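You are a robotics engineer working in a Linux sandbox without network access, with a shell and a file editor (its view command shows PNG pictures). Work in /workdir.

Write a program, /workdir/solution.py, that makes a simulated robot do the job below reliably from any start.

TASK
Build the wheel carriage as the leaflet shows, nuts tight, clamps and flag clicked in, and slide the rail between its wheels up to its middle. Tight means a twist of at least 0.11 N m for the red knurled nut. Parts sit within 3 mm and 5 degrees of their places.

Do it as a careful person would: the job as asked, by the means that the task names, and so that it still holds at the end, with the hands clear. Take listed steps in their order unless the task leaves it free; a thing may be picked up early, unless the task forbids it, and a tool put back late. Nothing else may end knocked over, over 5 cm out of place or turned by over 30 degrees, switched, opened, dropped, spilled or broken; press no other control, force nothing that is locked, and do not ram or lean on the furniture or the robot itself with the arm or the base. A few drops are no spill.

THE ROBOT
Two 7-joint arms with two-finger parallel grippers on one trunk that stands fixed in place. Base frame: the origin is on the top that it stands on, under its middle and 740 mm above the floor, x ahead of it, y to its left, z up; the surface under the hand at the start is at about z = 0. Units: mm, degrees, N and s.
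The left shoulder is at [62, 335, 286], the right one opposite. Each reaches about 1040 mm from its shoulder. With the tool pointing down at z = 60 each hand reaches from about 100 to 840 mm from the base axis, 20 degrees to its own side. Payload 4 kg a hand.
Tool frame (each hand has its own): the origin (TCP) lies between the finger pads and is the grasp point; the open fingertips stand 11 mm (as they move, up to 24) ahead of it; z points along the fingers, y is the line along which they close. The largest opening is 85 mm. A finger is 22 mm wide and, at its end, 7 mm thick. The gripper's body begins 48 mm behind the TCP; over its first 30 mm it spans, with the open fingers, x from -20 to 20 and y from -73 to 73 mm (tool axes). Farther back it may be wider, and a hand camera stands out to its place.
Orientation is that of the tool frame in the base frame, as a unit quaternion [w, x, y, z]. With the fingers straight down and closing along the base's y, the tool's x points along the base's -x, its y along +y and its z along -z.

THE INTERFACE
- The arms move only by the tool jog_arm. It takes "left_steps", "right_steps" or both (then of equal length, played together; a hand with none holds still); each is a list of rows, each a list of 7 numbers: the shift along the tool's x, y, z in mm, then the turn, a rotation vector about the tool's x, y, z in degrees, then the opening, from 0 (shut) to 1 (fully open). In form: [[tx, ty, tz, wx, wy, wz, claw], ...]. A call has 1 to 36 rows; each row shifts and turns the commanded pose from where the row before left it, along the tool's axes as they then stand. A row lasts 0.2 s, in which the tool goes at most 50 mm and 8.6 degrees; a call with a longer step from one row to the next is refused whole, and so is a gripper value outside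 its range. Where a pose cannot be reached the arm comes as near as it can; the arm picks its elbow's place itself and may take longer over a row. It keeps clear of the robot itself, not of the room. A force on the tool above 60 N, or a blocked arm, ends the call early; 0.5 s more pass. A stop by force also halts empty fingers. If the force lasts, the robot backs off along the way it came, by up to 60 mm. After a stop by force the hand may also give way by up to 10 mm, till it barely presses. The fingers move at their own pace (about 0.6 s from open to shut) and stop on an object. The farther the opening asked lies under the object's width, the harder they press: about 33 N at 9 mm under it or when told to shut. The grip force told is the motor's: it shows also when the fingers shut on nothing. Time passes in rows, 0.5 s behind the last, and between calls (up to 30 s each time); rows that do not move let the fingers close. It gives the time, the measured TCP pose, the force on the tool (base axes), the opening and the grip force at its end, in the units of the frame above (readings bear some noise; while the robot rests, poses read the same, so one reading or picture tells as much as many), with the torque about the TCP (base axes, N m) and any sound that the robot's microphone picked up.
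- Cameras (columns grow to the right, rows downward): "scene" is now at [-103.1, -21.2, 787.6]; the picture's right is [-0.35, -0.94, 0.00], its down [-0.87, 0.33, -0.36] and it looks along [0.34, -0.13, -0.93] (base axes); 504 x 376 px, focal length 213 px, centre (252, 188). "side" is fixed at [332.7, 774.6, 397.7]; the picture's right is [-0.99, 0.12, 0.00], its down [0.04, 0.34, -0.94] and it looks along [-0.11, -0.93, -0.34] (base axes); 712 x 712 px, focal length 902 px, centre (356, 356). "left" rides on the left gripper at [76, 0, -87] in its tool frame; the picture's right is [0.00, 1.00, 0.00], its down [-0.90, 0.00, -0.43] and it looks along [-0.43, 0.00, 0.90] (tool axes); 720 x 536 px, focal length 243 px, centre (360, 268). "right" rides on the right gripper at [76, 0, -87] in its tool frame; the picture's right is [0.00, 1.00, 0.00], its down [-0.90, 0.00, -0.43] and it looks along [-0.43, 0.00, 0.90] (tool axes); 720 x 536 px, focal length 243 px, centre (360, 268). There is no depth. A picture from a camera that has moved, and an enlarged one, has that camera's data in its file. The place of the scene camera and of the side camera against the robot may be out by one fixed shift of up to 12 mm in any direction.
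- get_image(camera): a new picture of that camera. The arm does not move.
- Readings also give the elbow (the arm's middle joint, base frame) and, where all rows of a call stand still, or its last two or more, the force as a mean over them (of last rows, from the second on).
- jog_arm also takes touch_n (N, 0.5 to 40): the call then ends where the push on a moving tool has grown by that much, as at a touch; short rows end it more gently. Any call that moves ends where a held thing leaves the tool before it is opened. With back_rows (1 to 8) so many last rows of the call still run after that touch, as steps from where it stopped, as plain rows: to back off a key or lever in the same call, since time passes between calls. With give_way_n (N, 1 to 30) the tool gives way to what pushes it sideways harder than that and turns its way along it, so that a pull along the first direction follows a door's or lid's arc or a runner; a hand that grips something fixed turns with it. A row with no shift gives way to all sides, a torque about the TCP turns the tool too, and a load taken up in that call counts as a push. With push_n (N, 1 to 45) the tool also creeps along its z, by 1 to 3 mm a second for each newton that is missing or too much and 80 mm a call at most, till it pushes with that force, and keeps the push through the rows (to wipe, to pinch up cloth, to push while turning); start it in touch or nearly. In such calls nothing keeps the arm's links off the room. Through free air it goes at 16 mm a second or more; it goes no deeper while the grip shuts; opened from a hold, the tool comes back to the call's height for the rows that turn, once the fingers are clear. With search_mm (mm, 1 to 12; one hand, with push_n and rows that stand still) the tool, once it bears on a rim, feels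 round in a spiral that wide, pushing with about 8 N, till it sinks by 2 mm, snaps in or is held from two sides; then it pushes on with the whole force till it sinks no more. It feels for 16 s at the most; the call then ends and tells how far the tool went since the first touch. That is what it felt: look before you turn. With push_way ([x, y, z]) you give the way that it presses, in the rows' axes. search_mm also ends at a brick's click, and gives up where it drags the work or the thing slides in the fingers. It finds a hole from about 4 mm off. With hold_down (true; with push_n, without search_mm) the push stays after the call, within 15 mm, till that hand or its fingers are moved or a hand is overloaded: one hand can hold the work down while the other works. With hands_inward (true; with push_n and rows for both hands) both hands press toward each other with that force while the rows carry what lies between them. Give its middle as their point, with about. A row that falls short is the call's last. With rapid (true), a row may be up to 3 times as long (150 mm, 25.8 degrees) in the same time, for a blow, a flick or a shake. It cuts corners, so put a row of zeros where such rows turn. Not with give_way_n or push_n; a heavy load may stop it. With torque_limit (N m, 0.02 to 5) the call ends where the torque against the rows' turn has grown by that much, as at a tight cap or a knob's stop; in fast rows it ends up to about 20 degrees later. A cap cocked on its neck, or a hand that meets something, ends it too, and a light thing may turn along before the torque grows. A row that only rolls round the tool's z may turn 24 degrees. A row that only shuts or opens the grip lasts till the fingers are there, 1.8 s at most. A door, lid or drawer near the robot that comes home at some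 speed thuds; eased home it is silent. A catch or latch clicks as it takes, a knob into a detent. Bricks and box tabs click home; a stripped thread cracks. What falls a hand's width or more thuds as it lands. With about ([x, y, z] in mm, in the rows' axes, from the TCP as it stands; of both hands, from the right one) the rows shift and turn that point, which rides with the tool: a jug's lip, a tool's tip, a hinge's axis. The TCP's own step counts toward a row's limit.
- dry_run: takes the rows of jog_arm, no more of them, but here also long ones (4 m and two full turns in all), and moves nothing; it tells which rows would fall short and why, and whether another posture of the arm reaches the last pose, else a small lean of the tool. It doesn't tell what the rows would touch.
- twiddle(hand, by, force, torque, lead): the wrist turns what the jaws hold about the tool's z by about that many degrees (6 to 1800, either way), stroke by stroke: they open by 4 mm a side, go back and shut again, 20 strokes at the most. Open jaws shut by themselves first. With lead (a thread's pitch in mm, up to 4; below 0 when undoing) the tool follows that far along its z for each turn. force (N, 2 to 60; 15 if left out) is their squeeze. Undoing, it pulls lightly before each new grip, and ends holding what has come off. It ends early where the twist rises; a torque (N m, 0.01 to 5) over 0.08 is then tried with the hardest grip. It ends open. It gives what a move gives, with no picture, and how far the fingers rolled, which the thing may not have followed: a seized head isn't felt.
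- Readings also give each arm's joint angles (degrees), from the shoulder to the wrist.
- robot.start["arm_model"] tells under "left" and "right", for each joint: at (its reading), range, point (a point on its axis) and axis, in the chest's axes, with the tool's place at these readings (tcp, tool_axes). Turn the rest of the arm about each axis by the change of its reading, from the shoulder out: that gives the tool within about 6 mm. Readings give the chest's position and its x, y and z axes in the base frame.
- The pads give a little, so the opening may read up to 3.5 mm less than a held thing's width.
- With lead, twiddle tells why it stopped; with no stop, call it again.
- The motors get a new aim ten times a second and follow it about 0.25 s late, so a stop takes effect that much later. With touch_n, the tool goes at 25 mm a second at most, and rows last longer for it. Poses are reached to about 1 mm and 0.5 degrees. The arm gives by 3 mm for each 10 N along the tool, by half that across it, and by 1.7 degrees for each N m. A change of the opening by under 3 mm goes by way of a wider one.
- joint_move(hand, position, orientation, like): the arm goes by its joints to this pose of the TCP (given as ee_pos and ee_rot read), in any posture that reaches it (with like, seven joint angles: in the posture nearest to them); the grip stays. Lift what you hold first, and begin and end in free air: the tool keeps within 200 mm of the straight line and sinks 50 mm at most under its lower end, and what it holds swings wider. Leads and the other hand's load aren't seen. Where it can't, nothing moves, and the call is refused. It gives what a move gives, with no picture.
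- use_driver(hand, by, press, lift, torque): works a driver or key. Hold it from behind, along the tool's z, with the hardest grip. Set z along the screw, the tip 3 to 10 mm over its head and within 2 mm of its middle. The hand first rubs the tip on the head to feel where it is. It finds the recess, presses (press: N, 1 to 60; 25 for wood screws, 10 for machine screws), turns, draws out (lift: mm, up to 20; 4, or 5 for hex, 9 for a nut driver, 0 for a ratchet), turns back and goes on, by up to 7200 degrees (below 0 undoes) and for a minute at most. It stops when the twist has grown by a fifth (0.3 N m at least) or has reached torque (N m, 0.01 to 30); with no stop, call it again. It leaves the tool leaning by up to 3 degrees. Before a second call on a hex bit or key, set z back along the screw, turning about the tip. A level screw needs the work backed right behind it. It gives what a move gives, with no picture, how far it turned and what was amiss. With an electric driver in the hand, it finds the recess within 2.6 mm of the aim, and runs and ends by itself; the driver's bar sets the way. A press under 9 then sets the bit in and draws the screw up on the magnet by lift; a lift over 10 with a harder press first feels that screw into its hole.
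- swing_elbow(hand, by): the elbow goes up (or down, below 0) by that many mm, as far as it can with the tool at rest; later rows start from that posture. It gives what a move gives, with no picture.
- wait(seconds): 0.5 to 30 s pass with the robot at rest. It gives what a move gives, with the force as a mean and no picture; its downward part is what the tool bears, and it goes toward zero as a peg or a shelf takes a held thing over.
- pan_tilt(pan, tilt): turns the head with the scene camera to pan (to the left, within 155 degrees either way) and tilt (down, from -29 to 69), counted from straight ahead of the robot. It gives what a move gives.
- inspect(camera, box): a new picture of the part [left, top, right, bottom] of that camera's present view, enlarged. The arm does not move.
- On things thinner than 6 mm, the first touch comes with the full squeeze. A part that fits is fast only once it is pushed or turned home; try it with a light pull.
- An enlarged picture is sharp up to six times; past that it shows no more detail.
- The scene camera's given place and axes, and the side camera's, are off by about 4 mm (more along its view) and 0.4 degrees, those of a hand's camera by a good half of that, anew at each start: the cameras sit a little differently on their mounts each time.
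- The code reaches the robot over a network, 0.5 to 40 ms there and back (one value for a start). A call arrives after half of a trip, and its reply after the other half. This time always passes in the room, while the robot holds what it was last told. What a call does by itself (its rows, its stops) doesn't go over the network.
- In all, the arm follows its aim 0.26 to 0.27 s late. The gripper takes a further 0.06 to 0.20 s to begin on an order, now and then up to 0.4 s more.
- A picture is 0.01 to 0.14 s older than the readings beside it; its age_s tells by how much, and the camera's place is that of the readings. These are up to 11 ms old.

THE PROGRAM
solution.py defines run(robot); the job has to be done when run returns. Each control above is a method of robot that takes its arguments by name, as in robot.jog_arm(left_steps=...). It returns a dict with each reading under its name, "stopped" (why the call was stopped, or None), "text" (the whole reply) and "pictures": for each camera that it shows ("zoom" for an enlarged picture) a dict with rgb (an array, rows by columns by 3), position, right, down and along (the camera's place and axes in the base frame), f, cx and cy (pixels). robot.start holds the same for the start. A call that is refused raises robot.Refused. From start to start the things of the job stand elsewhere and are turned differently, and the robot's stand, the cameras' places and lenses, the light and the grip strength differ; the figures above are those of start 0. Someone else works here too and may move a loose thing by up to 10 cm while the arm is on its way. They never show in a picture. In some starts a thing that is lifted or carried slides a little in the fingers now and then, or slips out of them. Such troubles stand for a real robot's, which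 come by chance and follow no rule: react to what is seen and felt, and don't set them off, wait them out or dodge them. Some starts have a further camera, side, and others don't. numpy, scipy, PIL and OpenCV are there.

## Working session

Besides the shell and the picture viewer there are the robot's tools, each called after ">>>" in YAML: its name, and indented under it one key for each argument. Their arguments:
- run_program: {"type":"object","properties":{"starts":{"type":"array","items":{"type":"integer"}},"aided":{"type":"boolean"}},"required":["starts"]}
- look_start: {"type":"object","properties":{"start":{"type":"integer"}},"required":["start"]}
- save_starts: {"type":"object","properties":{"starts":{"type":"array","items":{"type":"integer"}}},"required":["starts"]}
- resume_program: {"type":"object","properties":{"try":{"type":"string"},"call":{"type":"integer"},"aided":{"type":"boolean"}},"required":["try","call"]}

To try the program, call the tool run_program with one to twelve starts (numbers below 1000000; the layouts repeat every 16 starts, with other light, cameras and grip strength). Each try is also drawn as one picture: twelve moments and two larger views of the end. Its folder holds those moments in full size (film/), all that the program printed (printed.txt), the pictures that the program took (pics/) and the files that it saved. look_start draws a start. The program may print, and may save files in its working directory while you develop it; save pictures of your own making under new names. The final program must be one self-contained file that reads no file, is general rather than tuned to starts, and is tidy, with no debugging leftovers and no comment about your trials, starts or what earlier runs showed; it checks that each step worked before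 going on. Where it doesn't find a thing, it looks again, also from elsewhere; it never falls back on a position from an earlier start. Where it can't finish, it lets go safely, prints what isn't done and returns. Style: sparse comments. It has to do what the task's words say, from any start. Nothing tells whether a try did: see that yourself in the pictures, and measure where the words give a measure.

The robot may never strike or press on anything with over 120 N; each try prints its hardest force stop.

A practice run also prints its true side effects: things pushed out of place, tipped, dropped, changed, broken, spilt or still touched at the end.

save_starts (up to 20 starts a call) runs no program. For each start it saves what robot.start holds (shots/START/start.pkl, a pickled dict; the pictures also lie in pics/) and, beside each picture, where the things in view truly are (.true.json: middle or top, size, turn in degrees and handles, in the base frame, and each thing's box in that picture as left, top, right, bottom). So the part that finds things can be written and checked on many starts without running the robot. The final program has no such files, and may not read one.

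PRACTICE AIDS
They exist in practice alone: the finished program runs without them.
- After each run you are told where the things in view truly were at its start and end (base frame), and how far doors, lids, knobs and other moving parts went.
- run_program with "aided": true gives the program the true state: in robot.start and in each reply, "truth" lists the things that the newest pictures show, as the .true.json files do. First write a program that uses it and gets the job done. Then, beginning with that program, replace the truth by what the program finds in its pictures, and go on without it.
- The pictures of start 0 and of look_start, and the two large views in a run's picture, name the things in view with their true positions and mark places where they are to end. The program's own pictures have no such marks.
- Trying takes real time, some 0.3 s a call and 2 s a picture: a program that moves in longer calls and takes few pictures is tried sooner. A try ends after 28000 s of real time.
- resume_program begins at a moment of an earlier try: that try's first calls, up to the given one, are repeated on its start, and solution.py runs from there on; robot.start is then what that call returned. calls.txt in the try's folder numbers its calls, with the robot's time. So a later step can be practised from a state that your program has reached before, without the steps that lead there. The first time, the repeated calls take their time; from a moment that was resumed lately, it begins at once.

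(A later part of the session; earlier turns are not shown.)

```bash
cd /workdir
for s in 60 57 62 58 50 53 54; do echo "## $s"; grep -v " go " runs/026_start$s/log.txt | sed -n '/===== slide_rail/,$p' | cut -c1-200 | head -32; done
```

```text
## 60
[635 1350s] ===== slide_rail real 1754
[638 1352s] examine v087 True rail [284.7 -40.7  10. ] tilt 0 yaw 140 sc 2.20
[641 1354s] best left price 0.4 [236.9  -1.2  26.2] yaw -40 swing 0 open 34 of 4
[645 1360s] picked v088 slotted rail w 19.8 19.8 hold [62.2 -0.  15.6] r [-0.   0.1  0. ]
[648 1364s] best left price 0.0 [ 229.2 -165.9   46.8] yaw -44 swing 0 open None of 1
[649 1364s] rail hold v089 [ 0.  -0.2 -0. ] [ 0.   0.  -0.2]
[650 1366s] lower to 21.0 f6: +-0.2 side [ 0.2 -0.3] F [ 0.2  1.  -0.2] 
[651 1367s] lower to 21.0 f6: +-0.6 side [ 0.2 -0.1] F [ 0.5 -0.6 -0.8] 
[654 1379s] lower to 21.0 f7: +0.2 side [ 1.6 -0.7] F [-0.9 -0.9  1.1] 
[656 1382s] ===== centre_rail real 1809
[662 1392s] carriage v091 [0.2 0.9] -0.1deg [0.44]
[662 1392s] see rail v091 [ 3.4 -0.2 19.5] [-0.   0.1 -0.9]
[665 1396s] best left price 0.2 [ 223.8 -157.9   45.9] yaw -45 swing 0 open 34 of 2
[676 1414s] carriage v093 [0.  0.3] 0.1deg [0.65]
[676 1414s] see rail v093 [-0.7  0.9 22.8] [-0.  -1.5 -1.2]
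[676 1414s] ===== g real 1835
[676 1414s] BACK OFF
[678 1416s] ===== park real 1836
## 57
[529 1206s] ===== slide_rail real 1710
[532 1208s] examine v077 True rail [ 351.9 -142.4   10. ] tilt 0 yaw 134 sc 2.22
[535 1210s] best right price 1.7 [308.6 -98.1  26.2] yaw -46 swing 0 open 34 of 8
[539 1216s] picked v078 slotted rail w 19.9 19.9 hold [62.7 -0.  15.8] r [0. 0. 0.]
[543 1226s] jump right True [-46.  22. -52. 114.  21.  55.  82.] [ -6.  14.  -1. 115.   0.  52. 104.]
[546 1228s] best right price 1.3 [ 318.9 -323.9   46.8] yaw 135 swing 0 open None of 1
[547 1228s] rail hold v079 [-0.  -0.1  0. ] [-0. -0.  0.]
[548 1231s] lower to 21.0 f6: +0.0 side [-0.1 -0.7] F [ 0.4 -0.2 -0.6] 
[549 1232s] lower to 21.0 f6: +0.0 side [-0.1 -0.6] F [ 0.5  0.1 -1.3] 
[552 1244s] lower to 21.0 f7: +1.0 side [-0.6  1. ] F [-1.9 -2.1 -1.1] 
[554 1246s] ===== centre_rail real 1770
[560 1256s] carriage v081 [-2.3 -0.8] 0.1deg [0.6]
[560 1256s] see rail v081 [ 4.1 -0.1 18.9] [ 0.   0.7 -0.2]
[564 1265s] best right price 0.2 [ 323.4 -329.8   44.2] yaw 135 swing 1 open 34 of 1
[575 1284s] carriage v083 [ 0.3 -0.1] 0.0deg [0.53]
[575 1284s] see rail v083 [ 0.1 -0.1 19.4] [ 0.  -3.4  0.7]
[575 1284s] ===== g real 1798
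[575 1284s] BACK OFF
[577 1286s] ===== park real 1799
[581 1294s] jump right True [ -6. -24.  45. 100.  17.  97. -31.] [-76. -12.   3.  99.   1.  92.  -1.]
## 62
[661 1346s] ===== slide_rail real 2090
[664 1348s] examine v080 True rail [360.9  29.3  10. ] tilt 0 yaw 90 sc 2.34
[667 1350s] best left price 5.3 [360.9  87.8  27.8] yaw -90 swing 11 open 28 of 9
[671 1356s] picked v081 slotted rail w 20.1 20.1 hold [61.4  0.   6.5] r [-0.  11.3 -0. ]
[674 1360s] best left price 0.8 [194.1  18.4  49.5] yaw -89 swing 11 open None of 2
[675 1360s] rail hold v082 [ 0.  -0.3  0. ] [-0.   0.  -0.1]
[676 1362s] lower to 21.0 f6: +0.1 side [-0.3  0. ] F [ 0.5  0.2 -0.5] 
[677 1363s] lower to 21.0 f6: +0.1 side [-0.3  0. ] F [ 0.2 -0.8 -0.2] 
[680 1375s] lower to 21.0 f7: +1.3 side [0.5 1.2] F [-2.9  0.1 -0.2] 
[682 1378s] ===== centre_rail real 2160
[688 1388s] carriage v084 [0.6 0.1] -0.9deg [0.53]
[688 1388s] see rail v084 [-3.4 -0.6 16.5] [ 0.   1.2 -0.6]
[688 1388s] TROUBLE the rail sits askew between the wheels
[688 1388s] BACK OFF
[696 1402s] carriage v086 [-0.3  0.1] -0.1deg [0.46]
[696 1402s] see rail v086 [-3.3 -0.6 16.3] [ 0.   1.3 -0.5]
[696 1402s] TROUBLE the rail sits askew between the wheels
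[696 1402s] BACK OFF
[704 1416s] carriage v088 [0.1 0.1] 0.1deg [0.4]
[704 1416s] see rail v088 [-3.6 -0.1 17.7] [-0.  -0.3 -0.3]
[704 1416s] TROUBLE the rail sits askew between the wheels
[704 1416s] BACK OFF
[712 1430s] carriage v090 [-0.1 -0.3] -0.1deg [0.46]
[712 1430s] see rail v090 [-3.4 -0.5 15.8] [ 0.   1.3 -0.5]
[712 1430s] TROUBLE the rail sits askew between the wheels
[712 1430s] BACK OFF
[720 1444s] carriage v092 [0.2 0.1] 0.1deg [0.5]
[720 1444s] see rail v092 [-3.4 -0.6 16.5] [ 0.   1.6 -0.5]
[720 1444s] TROUBLE the rail sits askew between the wheels
[720 1444s] BACK OFF
[728 1458s] carriage v094 [-0.   0.1] 0.0deg [0.5]
[728 1458s] see rail v094 [-3.3 -0.6 16.6] [-0.   1.2 -0.6]
## 58
[523 1184s] ===== slide_rail real 1658
[526 1187s] examine v082 True rail [408.3 -55.   10. ] tilt 0 yaw 141 sc 2.36
[529 1193s] best right price 0.9 [360.4 -15.6  26.2] yaw -39 swing 0 open 34 of 3
[533 1200s] picked v083 slotted rail w 19.9 19.9 hold [62.  -0.  15.5] r [-0.   0.1 -0. ]
[536 1203s] best right price 0.0 [ 263.7 -130.7   46.6] yaw -45 swing 0 open None of 2
[537 1203s] rail hold v084 [ 0.   0.1 -0. ] [-0.  -0.   0.2]
[538 1206s] lower to 21.0 f6: +0.6 side [ 0.3 -1. ] F [ 0.7  1.2 -0.8] 
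[539 1207s] lower to 21.0 f6: +-0.5 side [-0.6 -0.7] F [ 0.1  0.2 -1.3] 
[542 1219s] lower to 21.0 f7: +-0.2 side [-0.  -0.8] F [ 1.8  0.8 -0.6] 
[544 1221s] ===== centre_rail real 1707
[550 1231s] carriage v086 [0.5 1. ] -0.3deg [0.73]
[550 1231s] see rail v086 [ 1.3 -1.2 19.9] [ 0.  -0.6  0.1]
[550 1231s] ===== g real 1713
[550 1231s] BACK OFF
[552 1233s] ===== park real 1714
[556 1241s] jump right True [  50.  -39.   30.  107.   19.  107. -109.] [-37. -23.   1. 106.   0.  96. -51.]
[560 1247s] jump right True [-35. -16.  31. 100.   8.  93. -14.] [-77. -12.   3. 100.   0.  92.  -0.]
## 50
[635 1315s] ===== slide_rail real 1782
[638 1317s] examine v081 True rail [400.1  46.2  10. ] tilt 0 yaw 99 sc 2.30
[641 1319s] best left price 2.5 [390.6 107.5  26.2] yaw -81 swing 0 open 34 of 12
[645 1326s] picked v082 slotted rail w 20.0 20.0 hold [61.3 -0.  16.6] r [ 0.   0.3 -0. ]
[649 1335s] jump left True [ 92.  39.  48.  84. -30.  70. -94.] [  65.   33.    1.   83.   -1.   64. -117.]
[652 1338s] best left price 2.1 [244.3 -52.4  47.9] yaw 90 swing 0 open None of 1
[653 1338s] rail hold v083 [ 0.  -0.1  0. ] [0.  0.  0.2]
[654 1340s] lower to 21.0 f6: +-0.0 side [0.2 1.5] F [-0.3 -0.4 -1.7] 
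[655 1341s] lower to 21.0 f6: +-0.4 side [0.2 0.2] F [ 0.2 -0.1 -0.8] 
[658 1354s] lower to 21.0 f7: +-0.1 side [0.8 0.3] F [ 0.2  0.5 -0.5] 
[660 1356s] ===== centre_rail real 1846
[667 1368s] jump left True [ 26.  22. -44. 110.  19.  55.  57.] [ 60.  16.  -0. 111.   0.  53.  77.]
[670 1370s] carriage v085 [-0.8  0.5] 0.5deg [0.54]
[670 1370s] see rail v085 [ 0.6  0.5 18.6] [ 0.   0.3 -0.4]
[670 1370s] ===== g real 1855
[670 1370s] BACK OFF
[672 1373s] ===== park real 1855
[677 1386s] jump left True [-18. -20.  41. 101.  13.  94. -22.] [-77. -12.   2. 100.   0.  92.  -0.]
## 53
[505 1167s] ===== slide_rail real 1640
[508 1169s] examine v072 True rail [360.2  62.4  10. ] tilt 0 yaw 99 sc 2.19
[511 1173s] best left price 2.6 [350.8 123.7  26.2] yaw -81 swing 0 open 34 of 10
[515 1180s] picked v073 slotted rail w 20.2 20.2 hold [62.1 -0.  15.9] r [ 0.  -0.2 -0. ]
[519 1187s] jump left True [ 89.  29.  50. 100. -25.  62. -28.] [ 55.  24.  -0. 100.   0.  57. -53.]
[522 1192s] best left price 2.2 [247.1 -51.4  46.6] yaw 92 swing 0 open None of 1
[523 1192s] rail hold v074 [ 0.  -0.2 -0. ] [-0.  -0.  -0.5]
[524 1194s] lower to 21.0 f6: +0.0 side [1.4 0.8] F [ 0.3 -0.8 -0.7] 
[525 1195s] lower to 21.0 f6: +0.4 side [-0.  -0.1] F [-0.8  0.5 -0.6] 
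[528 1207s] lower to 21.0 f7: +1.0 side [-1.2  0.1] F [ 1.4  0.5 -3.4] 
[530 1209s] ===== centre_rail real 1695
[536 1219s] carriage v076 [-0.9 -0.4] -2.0deg [0.4]
[536 1219s] see rail v076 [ 2.9  0.5 20.9] [ 0.  -2.6  0.7]
[538 1223s] jump left True [ 32.  20. -36. 110.  14.  54. 103.] [ 56.  16.  -4. 111.   2.  53. 117.]
[541 1227s] best left price 0.2 [244.6  84.7  43.7] yaw -90 swing 3 open 34 of 2
[551 1242s] jump left True [ 91.  18.  40. 112. -15.  54. -43.] [ 59.  16.  -1. 111.   0.  53. -60.]
[554 1248s] carriage v078 [ 0.2 -0. ] -0.3deg [0.48]
[554 1248s] see rail v078 [ 0.5  0.3 18.6] [ 0.   0.9 -0.4]
[554 1248s] ===== g real 1723
[554 1248s] BACK OFF
[556 1250s] ===== park real 1724
[558 1254s] jump left True [ 29.  21. -40. 110.  17.  55. 103.] [ 57.  16.  -3. 111.   1.  53. 119.]
[563 1266s] jump left True [-12. -22.  43. 101.  14.  95. -26.] [-77. -12.   3. 100.   0.  92.  -1.]
## 54
[527 1181s] ===== slide_rail real 1593
[530 1183s] examine v079 True rail [ 415.1 -144.6   10. ] tilt 0 yaw 130 sc 2.10
[533 1185s] best right price 1.5 [375.5 -97.   26.2] yaw -50 swing 0 open 34 of 9
[537 1191s] picked v080 slotted rail w 19.9 19.9 hold [62.9  0.  15.9] r [-0.  0.  0.]
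[541 1198s] jump right True [-18.  24. -48. 108.  22.  56. -23.] [ 17.  17.  -1. 109.   0.  53.  -1.]
[544 1203s] best right price 1.1 [ 388.8 -322.6   46.9] yaw 136 swing 0 open None of 2
[545 1203s] rail hold v081 [-0.   0.1  0. ] [ 0.   0.  -0.1]
[546 1205s] lower to 21.0 f6: +0.2 side [-0.  -0.3] F [ 0.  -0.3 -0.9] 
[547 1206s] lower to 21.0 f6: +0.2 side [0.2 0.8] F [-0.1  0.3 -0.7] 
[550 1218s] lower to 21.0 f7: +0.1 side [-0.5  0.7] F [ 0.5 -0.4 -0.8] 
[552 1221s] ===== centre_rail real 1643
[558 1231s] carriage v083 [-0.3  0.5] -1.2deg [0.52]
[558 1231s] see rail v083 [ 3.8  1.  23.3] [-0.  -1.1  0.3]
[562 1240s] best right price 0.2 [ 395.  -328.3   50.9] yaw 135 swing 1 open 34 of 2
[569 1253s] jump right True [-38.  18. -48. 116.  18.  52. 115.] [ -0.  12.  -2. 117.   2.  50. 133.]
[575 1262s] carriage v085 [ 0.1 -0. ] 0.2deg [0.53]
[575 1262s] see rail v085 [-0.8 -0.  20.6] [ 0.  -3.4  0.8]
[575 1262s] ===== g real 1671
[575 1262s] BACK OFF
[577 1265s] ===== park real 1672
[581 1274s] jump right True [ 28. -42.  44. 101.  30. 110. -62.] [-77. -12.   3. 100.   1.  92.  -1.]
```

```bash
cd /workdir; grep -v " go " runs/026_start61/log.txt | sed -n '/===== thread red knurled nut 0/,$p' | cut -c1-260 | head -90
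```

```text
[334 483s] ===== thread red knurled nut 0 real 363
[337 486s] examine v048 True nut [101.6 -92.6   6. ] tilt 0 yaw 0 sc 2.56
[340 488s] best left price 0.1 [101.6 -92.6  26.8] yaw -30 swing 0 open 32 of 43
[344 494s] picked v049 red knurled nut w 17.6 17.6 hold [ 1.5 -0.  20.5] r [ 0.  -0.1 -0. ]
[347 497s] best left price 0.0 [171.7 -39.2  78.5] yaw -30 swing 0 open None of 22
[349 498s] hold v050 moved [ 0.1 -0.2 -0. ] 0.0deg w 17.6 shares [0.9] pres 0.97
[349 498s] carriage v050 [-0. -0.] -0.1deg [0.83]
[350 500s] lower to 67.0 f6: +-0.1 side [0.3 0.5] F [ 0.7  0.7 -0.3] 
[351 501s] lower to 67.0 f6: +-0.1 side [-0.7  0.1] F [-0.7 -0.5  0.2] 
[353 503s] lower to 58.0 f6: +-0.2 side [-0.2  0.4] F [ 2.  -1.2 -0.5] 
[354 504s] lower to 49.0 f7: +8.6 side [0.2 0.2] F [ 1.5 -0.3  0.5] STOP
[356 506s] ===== tighten 0 real 398
[358 570s] twiddle fingers rolled: 980.0 | strokes: 6
[359 640s] twiddle fingers rolled: 900.0 | strokes: 6
[360 678s] twiddle fingers rolled: 276.0 | strokes: 4 | stopped: the twist at the wrist rose to the torque asked for
[363 680s] ===== thread red knurled nut 1 real 865
[365 684s] jump left True [ 40.  26. -47. 106.  23.  58.  57.] [ 71.  19.  -3. 107.   2.  55.  78.]
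[368 686s] examine v052 True nut [  90.1 -191.9    6. ] tilt 0 yaw 0 sc 2.61
[371 689s] best left price 0.1 [  90.1 -191.9   26.8] yaw -165 swing 0 open 32 of 15
[375 695s] picked v053 red knurled nut w 18.1 18.1 hold [-0.8  0.  20.7] r [-0.   0.1 -0. ]
[378 697s] best left price 0.0 [214.  -62.1  78.7] yaw -165 swing 0 open None of 22
[380 698s] hold v054 moved [ 0.  -0.1  0. ] 0.0deg w 18.1 shares [0.86] pres 0.92
[380 698s] carriage v054 [-0.  -0.1] 0.1deg [0.74]
[381 700s] lower to 67.0 f6: +-0.0 side [ 0.8 -1.3] F [-0.4  0.6 -0.5] 
[382 702s] lower to 67.0 f6: +0.5 side [-0.5 -0.4] F [ 0.6 -0.7  0.8] 
[384 704s] lower to 58.0 f6: +-0.5 side [0.9 0.1] F [-0.2 -1.  -0.6] 
[385 705s] lower to 49.0 f7: +8.5 side [ 0.9 -0. ] F [-1.2 -1.1  0.2] STOP
[387 707s] ===== tighten 1 real 889
[389 768s] twiddle fingers rolled: 840.0 | strokes: 6
[390 839s] twiddle fingers rolled: 900.0 | strokes: 6
[391 889s] twiddle fingers rolled: 409.0 | strokes: 5 | stopped: the twist at the wrist rose to the torque asked for
[394 892s] ===== thread red knurled nut 2 real 1248
[397 894s] examine v056 True nut [  45.7 -180.9    6. ] tilt 0 yaw 0 sc 2.52
[400 896s] best left price 0.1 [  45.7 -180.9   26.8] yaw -150 swing 0 open 32 of 16
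[404 903s] picked v057 red knurled nut w 18.2 18.2 hold [-1.1 -0.  20. ] r [-0.  -0.3 -0. ]
[407 906s] best left price 0.0 [213.8 -18.3  78. ] yaw -150 swing 0 open None of 22
[409 907s] hold v058 moved [ 0.1 -0.5 -0. ] 0.0deg w 18.2 shares [0.83] pres 0.96
[409 907s] carriage v058 [ 0.1 -0.2] 0.0deg [0.88]
[410 909s] lower to 67.0 f6: +-0.4 side [ 0.9 -0.2] F [-1.3  0.3  0. ] 
[411 910s] lower to 67.0 f6: +-0.3 side [-0.1 -0.8] F [-0.4  0.2  0.5] 
[413 912s] lower to 58.0 f6: +2.9 side [ 0.7 -0.4] F [ 0.2 -1.6 -1.6] STOP
[416 914s] hold v059 moved [0. 0. 0.] 0.0deg w 18.2 shares [0.82] pres 0.92
[416 914s] TROUBLE the carriage is not in its place in the jig
[416 914s] BACK OFF
[419 920s] jump left True [ 32.  24. -46. 108.  20.  56.  63.] [ 66.  18.   0. 109.  -0.  53.  84.]
[422 922s] best left price 0.0 [299.4 -75.8  26. ] yaw -150 swing 0 open None of 33
[423 922s] hold v060 moved [ 0.  -2.2  0. ] 0.0deg w 18.7 shares [0.52, 0.59, 0.38, 0.29] pres 0.92
[424 923s] lower to -3.0 f3: +47.8 side [4.4 0.7] F [-1.2  2.6  3.5] STOP
[429 927s] examine v061 False nut [305.  -74.4   6. ] tilt 1 yaw -150 sc 2.52
[432 929s] scan v062 [1, 0, 0, 1, 2, 0, 0, 1]
[435 932s] examine v063 False nut [ 299.4 -123.3    6. ] tilt 0 yaw 0 sc 0.71
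[438 934s] scan v064 [1, 0, 0, 1, 2, 0, 0, 1]
[441 936s] examine v065 False nut [ 299.4 -115.2    6. ] tilt 0 yaw 0 sc 0.72
[444 938s] examine v066 False nut [302.9 -70.9   6. ] tilt 0 yaw 0 sc 0.69
[447 943s] examine v067 False nut [251.8 -93.9   6. ] tilt 0 yaw 0 sc 0.68
[450 946s] scan v068 [1, 0, 0, 1, 2, 0, 0, 1]
[452 949s] jump left True [ 86.  20.  37. 101. -13.  64. -15.] [ 58.  18.  -1. 100.   1.  62. -29.]
[455 952s] examine v069 False nut [ 240.3 -104.5    6. ] tilt 0 yaw 0 sc 0.73
[458 953s] examine v070 False nut [ 286.  -130.3    6. ] tilt 0 yaw 0 sc 0.72
[461 955s] examine v071 False nut [288.3 -78.7   6. ] tilt 0 yaw 0 sc 0.66
[464 957s] scan v072 [1, 0, 0, 1, 2, 0, 0, 1]
[467 960s] examine v073 False nut [294.4 -92.1   6. ] tilt 0 yaw 0 sc 0.56
[470 963s] scan v074 [1, 0, 0, 0, 2, 0, 0, 1]
[473 966s] scan v075 [1, 0, 0, 0, 2, 0, 0, 1]
[476 968s] scan v076 [1, 0, 0, 0, 2, 0, 0, 1]
[479 972s] scan v077 [1, 0, 0, 0, 2, 0, 0, 1]
[482 975s] scan v078 [1, 0, 0, 0, 2, 0, 0, 1]
[485 978s] scan v079 [1, 0, 0, 1, 2, 0, 0, 1]
[488 980s] examine v080 False nut [317.1 -55.7   6. ] tilt 0 yaw 0 sc 0.78
[491 982s] examine v081 False nut [ 312.1 -109.8    6. ] tilt 0 yaw 0 sc 0.76
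[497 990s] examine v083 False nut [279.6 -72.1   6. ] tilt 0 yaw 0 sc 2.03
[499 994s] jump left True [  87.   43.   48.   78.  -27.   84. -128.] [  62.   37.    0.   77.    0.   78. -151.]
[504 1007s] jump left True [ 51.  36. -44.  60.  26.  79.  29.] [70. 31. -2. 61. -2. 76. 45.]
[507 1012s] scan v084 [1, 0, 0, 0, 2, 0, 0, 1]
[511 1023s] scan v085 [1, 0, 0, 0, 2, 0, 0, 1]
[513 1027s] jump left True [  51.    2.   38.  124.   -2.   66. -132.] [  20.    2.    5.  123.   -2.   66. -134.]
[516 1029s] scan v086 [1, 0, 0, 0, 2, 0, 0, 1]
[520 1039s] jump left True [ 29.  42. -46.  72.  31.  70.  13.] [51. 35. -2. 72. -0. 64. 35.]
[523 1042s] scan v087 [1, 0, 0, 0, 2, 0, 0, 1]
[526 1047s] scan v088 [1, 0, 0, 0, 2, 0, 0, 1]
[530 1057s] scan v089 [1, 0, 0, 0, 2, 0, 0, 1]
[533 1060s] scan v090 [1, 0, 0, 1, 2, 0, 0, 1]
[536 1066s] examine v091 False nut [ 244.5 -110.7    6. ] tilt 0 yaw 0 sc 0.72
[538 1070s] jump left True [ 39.  37. -46.  90.  29.  66. -32.] [66. 29. -1. 90.  1. 61. -8.]
[541 1072s] examine v092 False nut [ 290.6 -142.     6. ] tilt 0 yaw 0 sc 0.71
[544 1074s] examine v093 False nut [298.2 -91.4   6. ] tilt 0 yaw 0 sc 0.67
[547 1078s] scan v094 [1, 0, 0, 0, 2, 0, 0, 1]
[550 1081s] scan v095 [1, 0, 0, 0, 2, 0, 0, 1]
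[553 1084s] scan v096 [1, 0, 0, 0, 2, 0, 0, 1]
[553 1084s] TROUBLE no red knurled nut is to be found
```

```bash
cd /workdir && cat mk.sh && wc -l dev/p*.py
```

```text
#!/bin/bash
cd /workdir; cat dev/p[0-9]_*.py "$@" > solution.py; python3 -c "import ast;ast.parse(open('solution.py').read())"
  311 dev/p1_core.py
  241 dev/p2_arm.py
   92 dev/p3_room.py
  234 dev/p4_things.py
  230 dev/p5_cell.py
  303 dev/p6_handling.py
  299 dev/p7_build.py
 1710 total
```

```bash
cd /workdir && cat dev/p7*
```

```text
# ---------------------------------------------------------------- the job

DECK, RAIL_LEVEL, NUT_LEVEL = 46.0, 21.0, 52.0
OVERHEAD = 88.0
RAIL_RUN = 152.0
POKES = [np.zeros(3)] * 2 + [radius * heading(a) for radius, first in ((1.2, 0), (2.3, 30)) for a in np.array([0, 180, 60, 240, 120, 300]) + first]


class Builder(Handler):
    """The leaflet's steps. Parts that are built in are kept with their poses in the carriage's frame."""

    def __init__(self, robot):
        super().__init__(robot)
        self.built, self.tops = [], [16.0] * 3

    def prepare(self):
        self.find_workplace()
        for arm in self.arms:
            self.unfold(arm)
            self.park(arm)
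        for arm in sorted(self.arms, key=lambda arm: -norm(arm.shoulder - self.jig[:3, 3])):
            if arm.carriage is None:
                self.calibrate(arm)
        if not self.usable():
            raise Trouble("the jig cannot be measured")
        self.use(self.arm if self.arm.carriage is not None else self.usable()[0])
        self.survey()

    def mounted(self):
        return [Thing(thing.kind, self.arm.carriage @ thing.pose) for thing in self.built]

    def carriage_solids(self, thing, bolt=None):
        """What stands in the way at the carriage, but for the bolt that the fingers straddle."""
        C = self.arm.carriage
        guides = [Solid(C @ shift(a * u, b * v), length, width, 20) for a in (1, -1) for b in (1, -1)
                  for u, v, length, width in ((43, 26, 5, 18), (36.5, 32, 12, 5))]
        bolts = [post(C @ shift(*b), 2.6, BOLT_TIP) for k, b in enumerate(BOLTS) if k != bolt]
        return [*self.surroundings(thing), Solid(C, 80, 58, 16), *guides, *bolts, *(other.solid for other in self.mounted())]

    def measure_carriage(self, view, by_plate):
        """The carriage only rests in the jig and shifts a little, so it is measured before each part."""
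        old, covers = self.arm.carriage, self.held.bodies if self.held else []
        if by_plate:
            covers += [body for thing in self.mounted() if thing.pose[2, 3] >= DECK and thing.kind is not PLATE for body in thing.bodies]
            share, deck = refine([view], PLATE, raised(old, DECK), [1, 1, 0, 0, 0, 1.5], covers=covers)
            new = raised(deck, -DECK)
        else:
            x, share = fit_edges([view], [(bolt_shapes(self.tops), "light")], lambda x: old @ level(*x[:2], 0, x[2]),
                                 np.zeros(3), (1.5, 0.8, 0.5), lambda x: 0.4 * x / [1, 1, 1.5], covers)
            new = old @ level(*x[:2], 0, x[2])
        if share < 0.15:
            raise Trouble("the carriage is not in its place in the jig")
        if share > 0.35:
            for arm in self.arms:
                if arm.carriage is not None:
                    arm.carriage = arm.carriage @ inv(old) @ new

    def bring(self, kind, seat, bolt=None):
        """Fetches a part and holds it above the carriage. Gives the one of its like seats that suits the hand."""
        def place_for(thing):
            seats = kind.copies(self.arm.carriage @ seat)
            return Place([[raised(T, OVERHEAD - seat[2, 3]), T] for T in seats], self.carriage_solids(thing, bolt), None)

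        self.fetch(kind, place_for)
        return inv(self.arm.carriage) @ self.carry(place_for(self.held))

    def take_aim(self, seat):
        """From above and a little behind the seat, measures the carriage and how the part is held."""
        arm, thing = self.arm, self.held
        above = raised(arm.carriage @ seat, OVERHEAD - seat[2, 3]) @ thing.hold
        back = unit(np.cross(above[:3, 1], UP)) * (50 if thing.kind.large else 0)
        arm.line(arm.within_reach(shift(*back) @ above), 12, 2)
        arm.settle()
        self.still_held()
        view = arm.look((thing.middle + moved(arm.carriage, [0, 0, 55])) / 2, 150 if thing.kind.large else 95)
        self.check_hold(view)
        thing.pose = view.tool @ inv(thing.hold)
        self.measure_carriage(view, thing.kind in (CLAMP, FLAG))

    def hover(self, pose):
        """Brings the held part exactly to a pose just below it. False if it touches something."""
        for _ in range(2):
            if self.lower(pose, 4, 6) > 1.5:
                return False
            if not self.arm.reply["stopped"]:
                self.arm.settle()
        self.arm.line(pose @ self.held.hold)
        return True

    def feel_in(self, seat):
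        """Lowers the held part above its seat, and round it, till it slips over the bolt's tip."""
        for k, aside in enumerate(POKES):
            if k < 2:
                self.take_aim(seat)
            mouth = shift(*aside) @ raised(self.arm.carriage @ seat, BOLT_TIP - seat[2, 3])
            if self.hover(raised(mouth, 3)) and self.lower(raised(mouth, -6), 1.5, 6) < 2.5:
                return shift(*aside) @ self.arm.carriage @ seat
            self.arm.line(at(self.arm.aim, self.arm.aim[:3, 3] + 5 * UP), 5)
        raise Trouble(f"the {self.held.kind.name} does not go in")

    def build_in(self, seat, rise):
        thing = self.held
        self.let_go(rise)
        self.wanted[thing.kind] -= 1
        self.built.append(Thing(thing.kind, seat))

    def thread(self, kind, bolt=None):
        """Puts a ring on a bolt, or the plate on all three, and lowers it till it rests."""
        seat = shift(*(BOLTS[bolt] if bolt is not None else (0, 0)), self.tops[bolt or 0])
        seat = self.bring(kind, seat, bolt)
        pose = self.feel_in(seat)
        for aside in POKES[1:5]:
            short = self.lower(shift(*aside * 0.6) @ raised(pose, -3), 2 if kind is NUT else 4, 7) - 3
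            if short < (7 if kind is NUT else 2):
                break
            self.arm.line(raised(self.arm.aim, 2))
        if short > 7:
            raise Trouble(f"the {kind.name} sticks on its bolt")
        self.build_in(raised(seat, short * (kind is NUT)), 0 if kind is NUT else 80 - seat[2, 3])
        for k in range(3) if bolt is None else [bolt]:
            self.tops[k] += kind.size[2]

    def straddle(self, nut, bolt):
        """Brings upright, open fingers round a nut. The strokes need an arm that is not folded up tightly."""
        def cramp(arm):
            return 8 * shortage(norm(arm.reach(arm.carriage @ nut.pose @ grasp)) - 250, 90)

        arm, grasp = self.arm, downward([0, 0, 3.5 + tip_length(18)], 0)
        near = norm(arm.aim[:3, 3] - (arm.carriage @ nut.pose @ grasp)[:3, 3]) < 8
        if cramp(arm) or not near or angle_between(arm.aim[:3, 2], -UP) > 3:
            self.back_off()
            paths = [[raised(T, 40), T] for T in NUT.copies(arm.carriage @ nut.pose)]
            ways = self.ways(paths, grasp, 27, self.carriage_solids(None, bolt), 2.5)
            if not self.take_best([way._replace(price=way.price + cramp(way.arm), opening=27) for way in ways]):
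                raise Trouble("the nut cannot be reached from above")
            arm = self.arm
            arm.line(arm.aim, still=2)
            arm.settle()
            self.measure_carriage(arm.look(moved(arm.carriage, [0, 0, 55]), 95), True)
        arm.line(downward((arm.carriage @ nut.pose @ grasp)[:3, 3], bearing(arm.aim[:2, 0])), 4, 1, touch_n=6)

    def tighten(self, bolt):
        """Turns the nut that was put on last down to the plate."""
        nut = self.built[-1]
        self.straddle(nut, bolt)
        arm, tight = self.arm, False
        while not tight and arm.pose[2, 3] > NUT_LEVEL + 1.2 + tip_length(18):
            reply = arm.note(self.robot.twiddle(hand=arm.side, by=1800, lead=0.8, torque=0.17))
            tight = "torque asked for" in (reply["stopped"] or "")
            if reply["stopped"] and not tight:
                break
        arm.lose_aim()
        arm.opening = 28
        arm.line(raised(arm.aim, 40), 10)
        arm.unwind()
        view = arm.look(moved(arm.carriage, [*BOLTS[bolt], 58]), 70)
        _, seen = refine([view], NUT, arm.carriage @ at(nut.pose, [*BOLTS[bolt], NUT_LEVEL + 1]), [0.5, 0.5, 5, 0, 0, 0])
        nut.pose = at(nut.pose, [*BOLTS[bolt], max(seen[2, 3], NUT_LEVEL)])
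        if not tight or seen[2, 3] > NUT_LEVEL + 2.5:
            raise Trouble("the nut is not tight on the plate")

    def click_in(self, kind, slot):
        """Feels a part's peg into a slot of the top plate till it snaps. A part that is fast would lift the carriage."""
        seat = self.bring(kind, shift(*slot, DECK))
        arm = self.arm
        for force in (12, 18, 25):
            self.take_aim(seat)
            mouth = raised(arm.carriage @ seat, 6)
            if not self.hover(raised(mouth, 3)):
                break
            arm.snapped, free = False, arm.load()
            self.lower(raised(mouth, -2), 1, 3)
            if not arm.snapped:
                arm.follow([arm.aim] * 3, push_n=force, search_mm=4, push_way=(-arm.aim[2, :3]).tolist())
                arm.load()
            if not arm.snapped:
                arm.line(raised(arm.aim, 6), 2)
                if arm.load() > free + 1.2 or arm.snapped:
                    arm.line(raised(arm.aim, -6), 1, 1, touch_n=4)
                    arm.snapped = True
            if arm.snapped:
                self.carriage_height = 78
                return self.build_in(seat, 45)
            arm.line(raised(arm.aim, 10), 5)
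        raise Trouble(f"the {kind.name} does not click in")

    def check_rail(self):
        """Measures how the rail sits in the fingers. Its pitch is less plain to see, so a slight one is ignored."""
        view, rail = self.arm.picture(), self.held
        pose = view.tool @ inv(rail.hold)
        flat, pitched = (refine([view], RAIL, pose, [0, 1, free, 0, free, 1], pose, (4, 2.5, 1.2, 0.5))[1] for free in (0, 8))
        droop = moved(inv(pose) @ pitched, [100, 0, 0])[2]
        rail.hold = inv(pitched if abs(droop) > 3.5 else flat) @ view.tool

    def slide_rail(self):
        """Slides the rail in between the wheels in one stroke, for it would tip if it were let go on the way."""
        def place_for(thing):
            seats = RAIL.copies(raised(self.arm.carriage, RAIL_LEVEL))
            paths = [[T @ shift(-RAIL_RUN, 0, 30), T @ shift(-RAIL_RUN), T] for T in seats]
            body = np.c_[RAIL.skin, np.zeros(len(RAIL.skin))]
            paths = [path for path in paths if gaps(self.surroundings(thing), path, body).min() > 2]
            if not paths:
                raise Trouble("there is no room for the rail")
            return Place(paths, self.carriage_solids(thing), None)

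        self.fetch(RAIL, place_for)
        arm, rail = self.arm, self.held
        seat = inv(arm.carriage) @ self.carry(place_for(rail))
        for aside in ((0, 0), (0, 1.5), (0, -1.5), (1.2, 0), (-1.2, 0), (0, 3), (0, -3), (0, 4.5)):
            self.check_rail()
            end = arm.carriage @ seat @ shift(1, *aside)
            self.hover(end @ shift(-RAIL_RUN))
            self.lower(end, 3, 7)
            if norm(rail.pose[:3, 3] - end[:3, 3]) < 12:
                return self.build_in(seat, 45)
            arm.line(end @ shift(-RAIL_RUN) @ rail.hold, 6)
        raise Trouble("the rail does not go in between the wheels")

    def see_rail(self):
        """The rail's pose in the carriage, from pictures taken on both its sides."""
        arm, views = self.arm, []
        middle = moved(arm.carriage, [0, 0, 40])
        for side in (90, -90):
            if self.view_from(middle, 150, bearing(arm.carriage[:2, 0]) + side, 0, [arm]):
                views.append(arm.look(middle, 210))
        if not views:
            raise Trouble("the rail cannot be looked at")
        self.measure_carriage(views[-1], True)
        u = np.arange(-140, 140, 0.2)
        lines = moved(arm.carriage, [[[x, v, RAIL_LEVEL + 19] for x in u] for v in range(-8, 9, 2)])
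        blue = np.sort(sample(views[-1].likeness(RAIL), views[-1].project(lines)), 0)[-3] > 0.5
        if not blue.any() or abs(np.ptp(u[blue]) - RAIL.size[0]) > 8:
            raise Trouble("the rail is not to be seen in the carriage")
        pose = arm.carriage @ shift(u[blue][[0, -1]].mean(), 0, RAIL_LEVEL)
        _, pose = refine(views, RAIL, pose, [0, 1, 2, 0, 3, 1], pose, covers=[moved(arm.carriage, block(82, 60, 16, 52))])
        return inv(arm.carriage) @ pose

    def centre_rail(self):
        """Shifts the rail by its end till its middle is between the wheels."""
        arm, hold = self.arm, downward([-72, 0, 2 + tip_length(20)], 0)
        for _ in range(4):
            seen = self.see_rail()
            along, _, height = seen[:3, 3]
            if abs(height - RAIL_LEVEL) > 3 or angle_between(seen[:3, 2], UP) > 3.5:
                raise Trouble("the rail sits askew between the wheels")
            if abs(along) < 1.3:
                return
            paths = [[raised(T, 45), T, shift(*-along * arm.carriage[:3, 0]) @ T] for T in RAIL.copies(arm.carriage @ seen)]
            ways = self.ways(paths, hold, 34, self.carriage_solids(None)[:-1], 0)
            best = self.take_best([way._replace(opening=34) for way in ways if way.arm is arm])
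            if best is None or arm.line(best.poses[1], 5, 2, touch_n=4):
                raise Trouble("the rail's end cannot be reached")
            arm.grip(0)
            arm.line(best.poses[2], 1, 2, touch_n=10)
            arm.grip(34)
            arm.line(raised(arm.aim, 45), 15)
        raise Trouble("the rail does not stay at its middle")

    def steps(self):
        bolts = ["the lone bolt", "the first bolt of the pair", "the second bolt of the pair"]
        steps = [("find the jig and the parts", self.prepare)]
        for kinds in ([HEX, SPACER, SPACER], [WHEEL] * 3, [SPACER] * 3):
            steps += [(f"put a {kind.name} on {bolts[k]}", self.thread, kind, k) for k, kind in enumerate(kinds)]
        steps.append(("put the top plate on", self.thread, PLATE))
        for k in range(3):
            steps += [(f"put a nut on {bolts[k]}", self.thread, NUT, k), (f"tighten the nut on {bolts[k]}", self.tighten, k)]
        steps.append(("click the sensor flag in", self.click_in, FLAG, FLAG_SLOT))
        steps += [("click a belt clamp in", self.click_in, CLAMP, slot) for slot in CLAMP_SLOTS]
        return steps + [("slide the rail in", self.slide_rail), ("bring the rail to its middle", self.centre_rail)]

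    def attempt(self, step, *arguments):
        """Tries a step till it has worked. Gives the last trouble if it does not."""
        last = None
        for _ in range(6):
            try:
                if last and self.jig is not None:
                    self.back_off()
                step(*arguments)
                return None
            except (Trouble, self.robot.Refused) as trouble:
                last = trouble
        return last

    def withdraw(self):
        if self.jig is not None:
            self.attempt(self.back_off)
            self.attempt(self.park, self.arm)


def run(robot):
    builder = Builder(robot)
    steps = builder.steps()
    for k, (_, step, *arguments) in enumerate(steps):
        if trouble := builder.attempt(step, *arguments):
            print(f"Stopped: {trouble}. Not done:", "; ".join(name for name, *_ in steps[k:]) + ".")
            break
    builder.withdraw()
```

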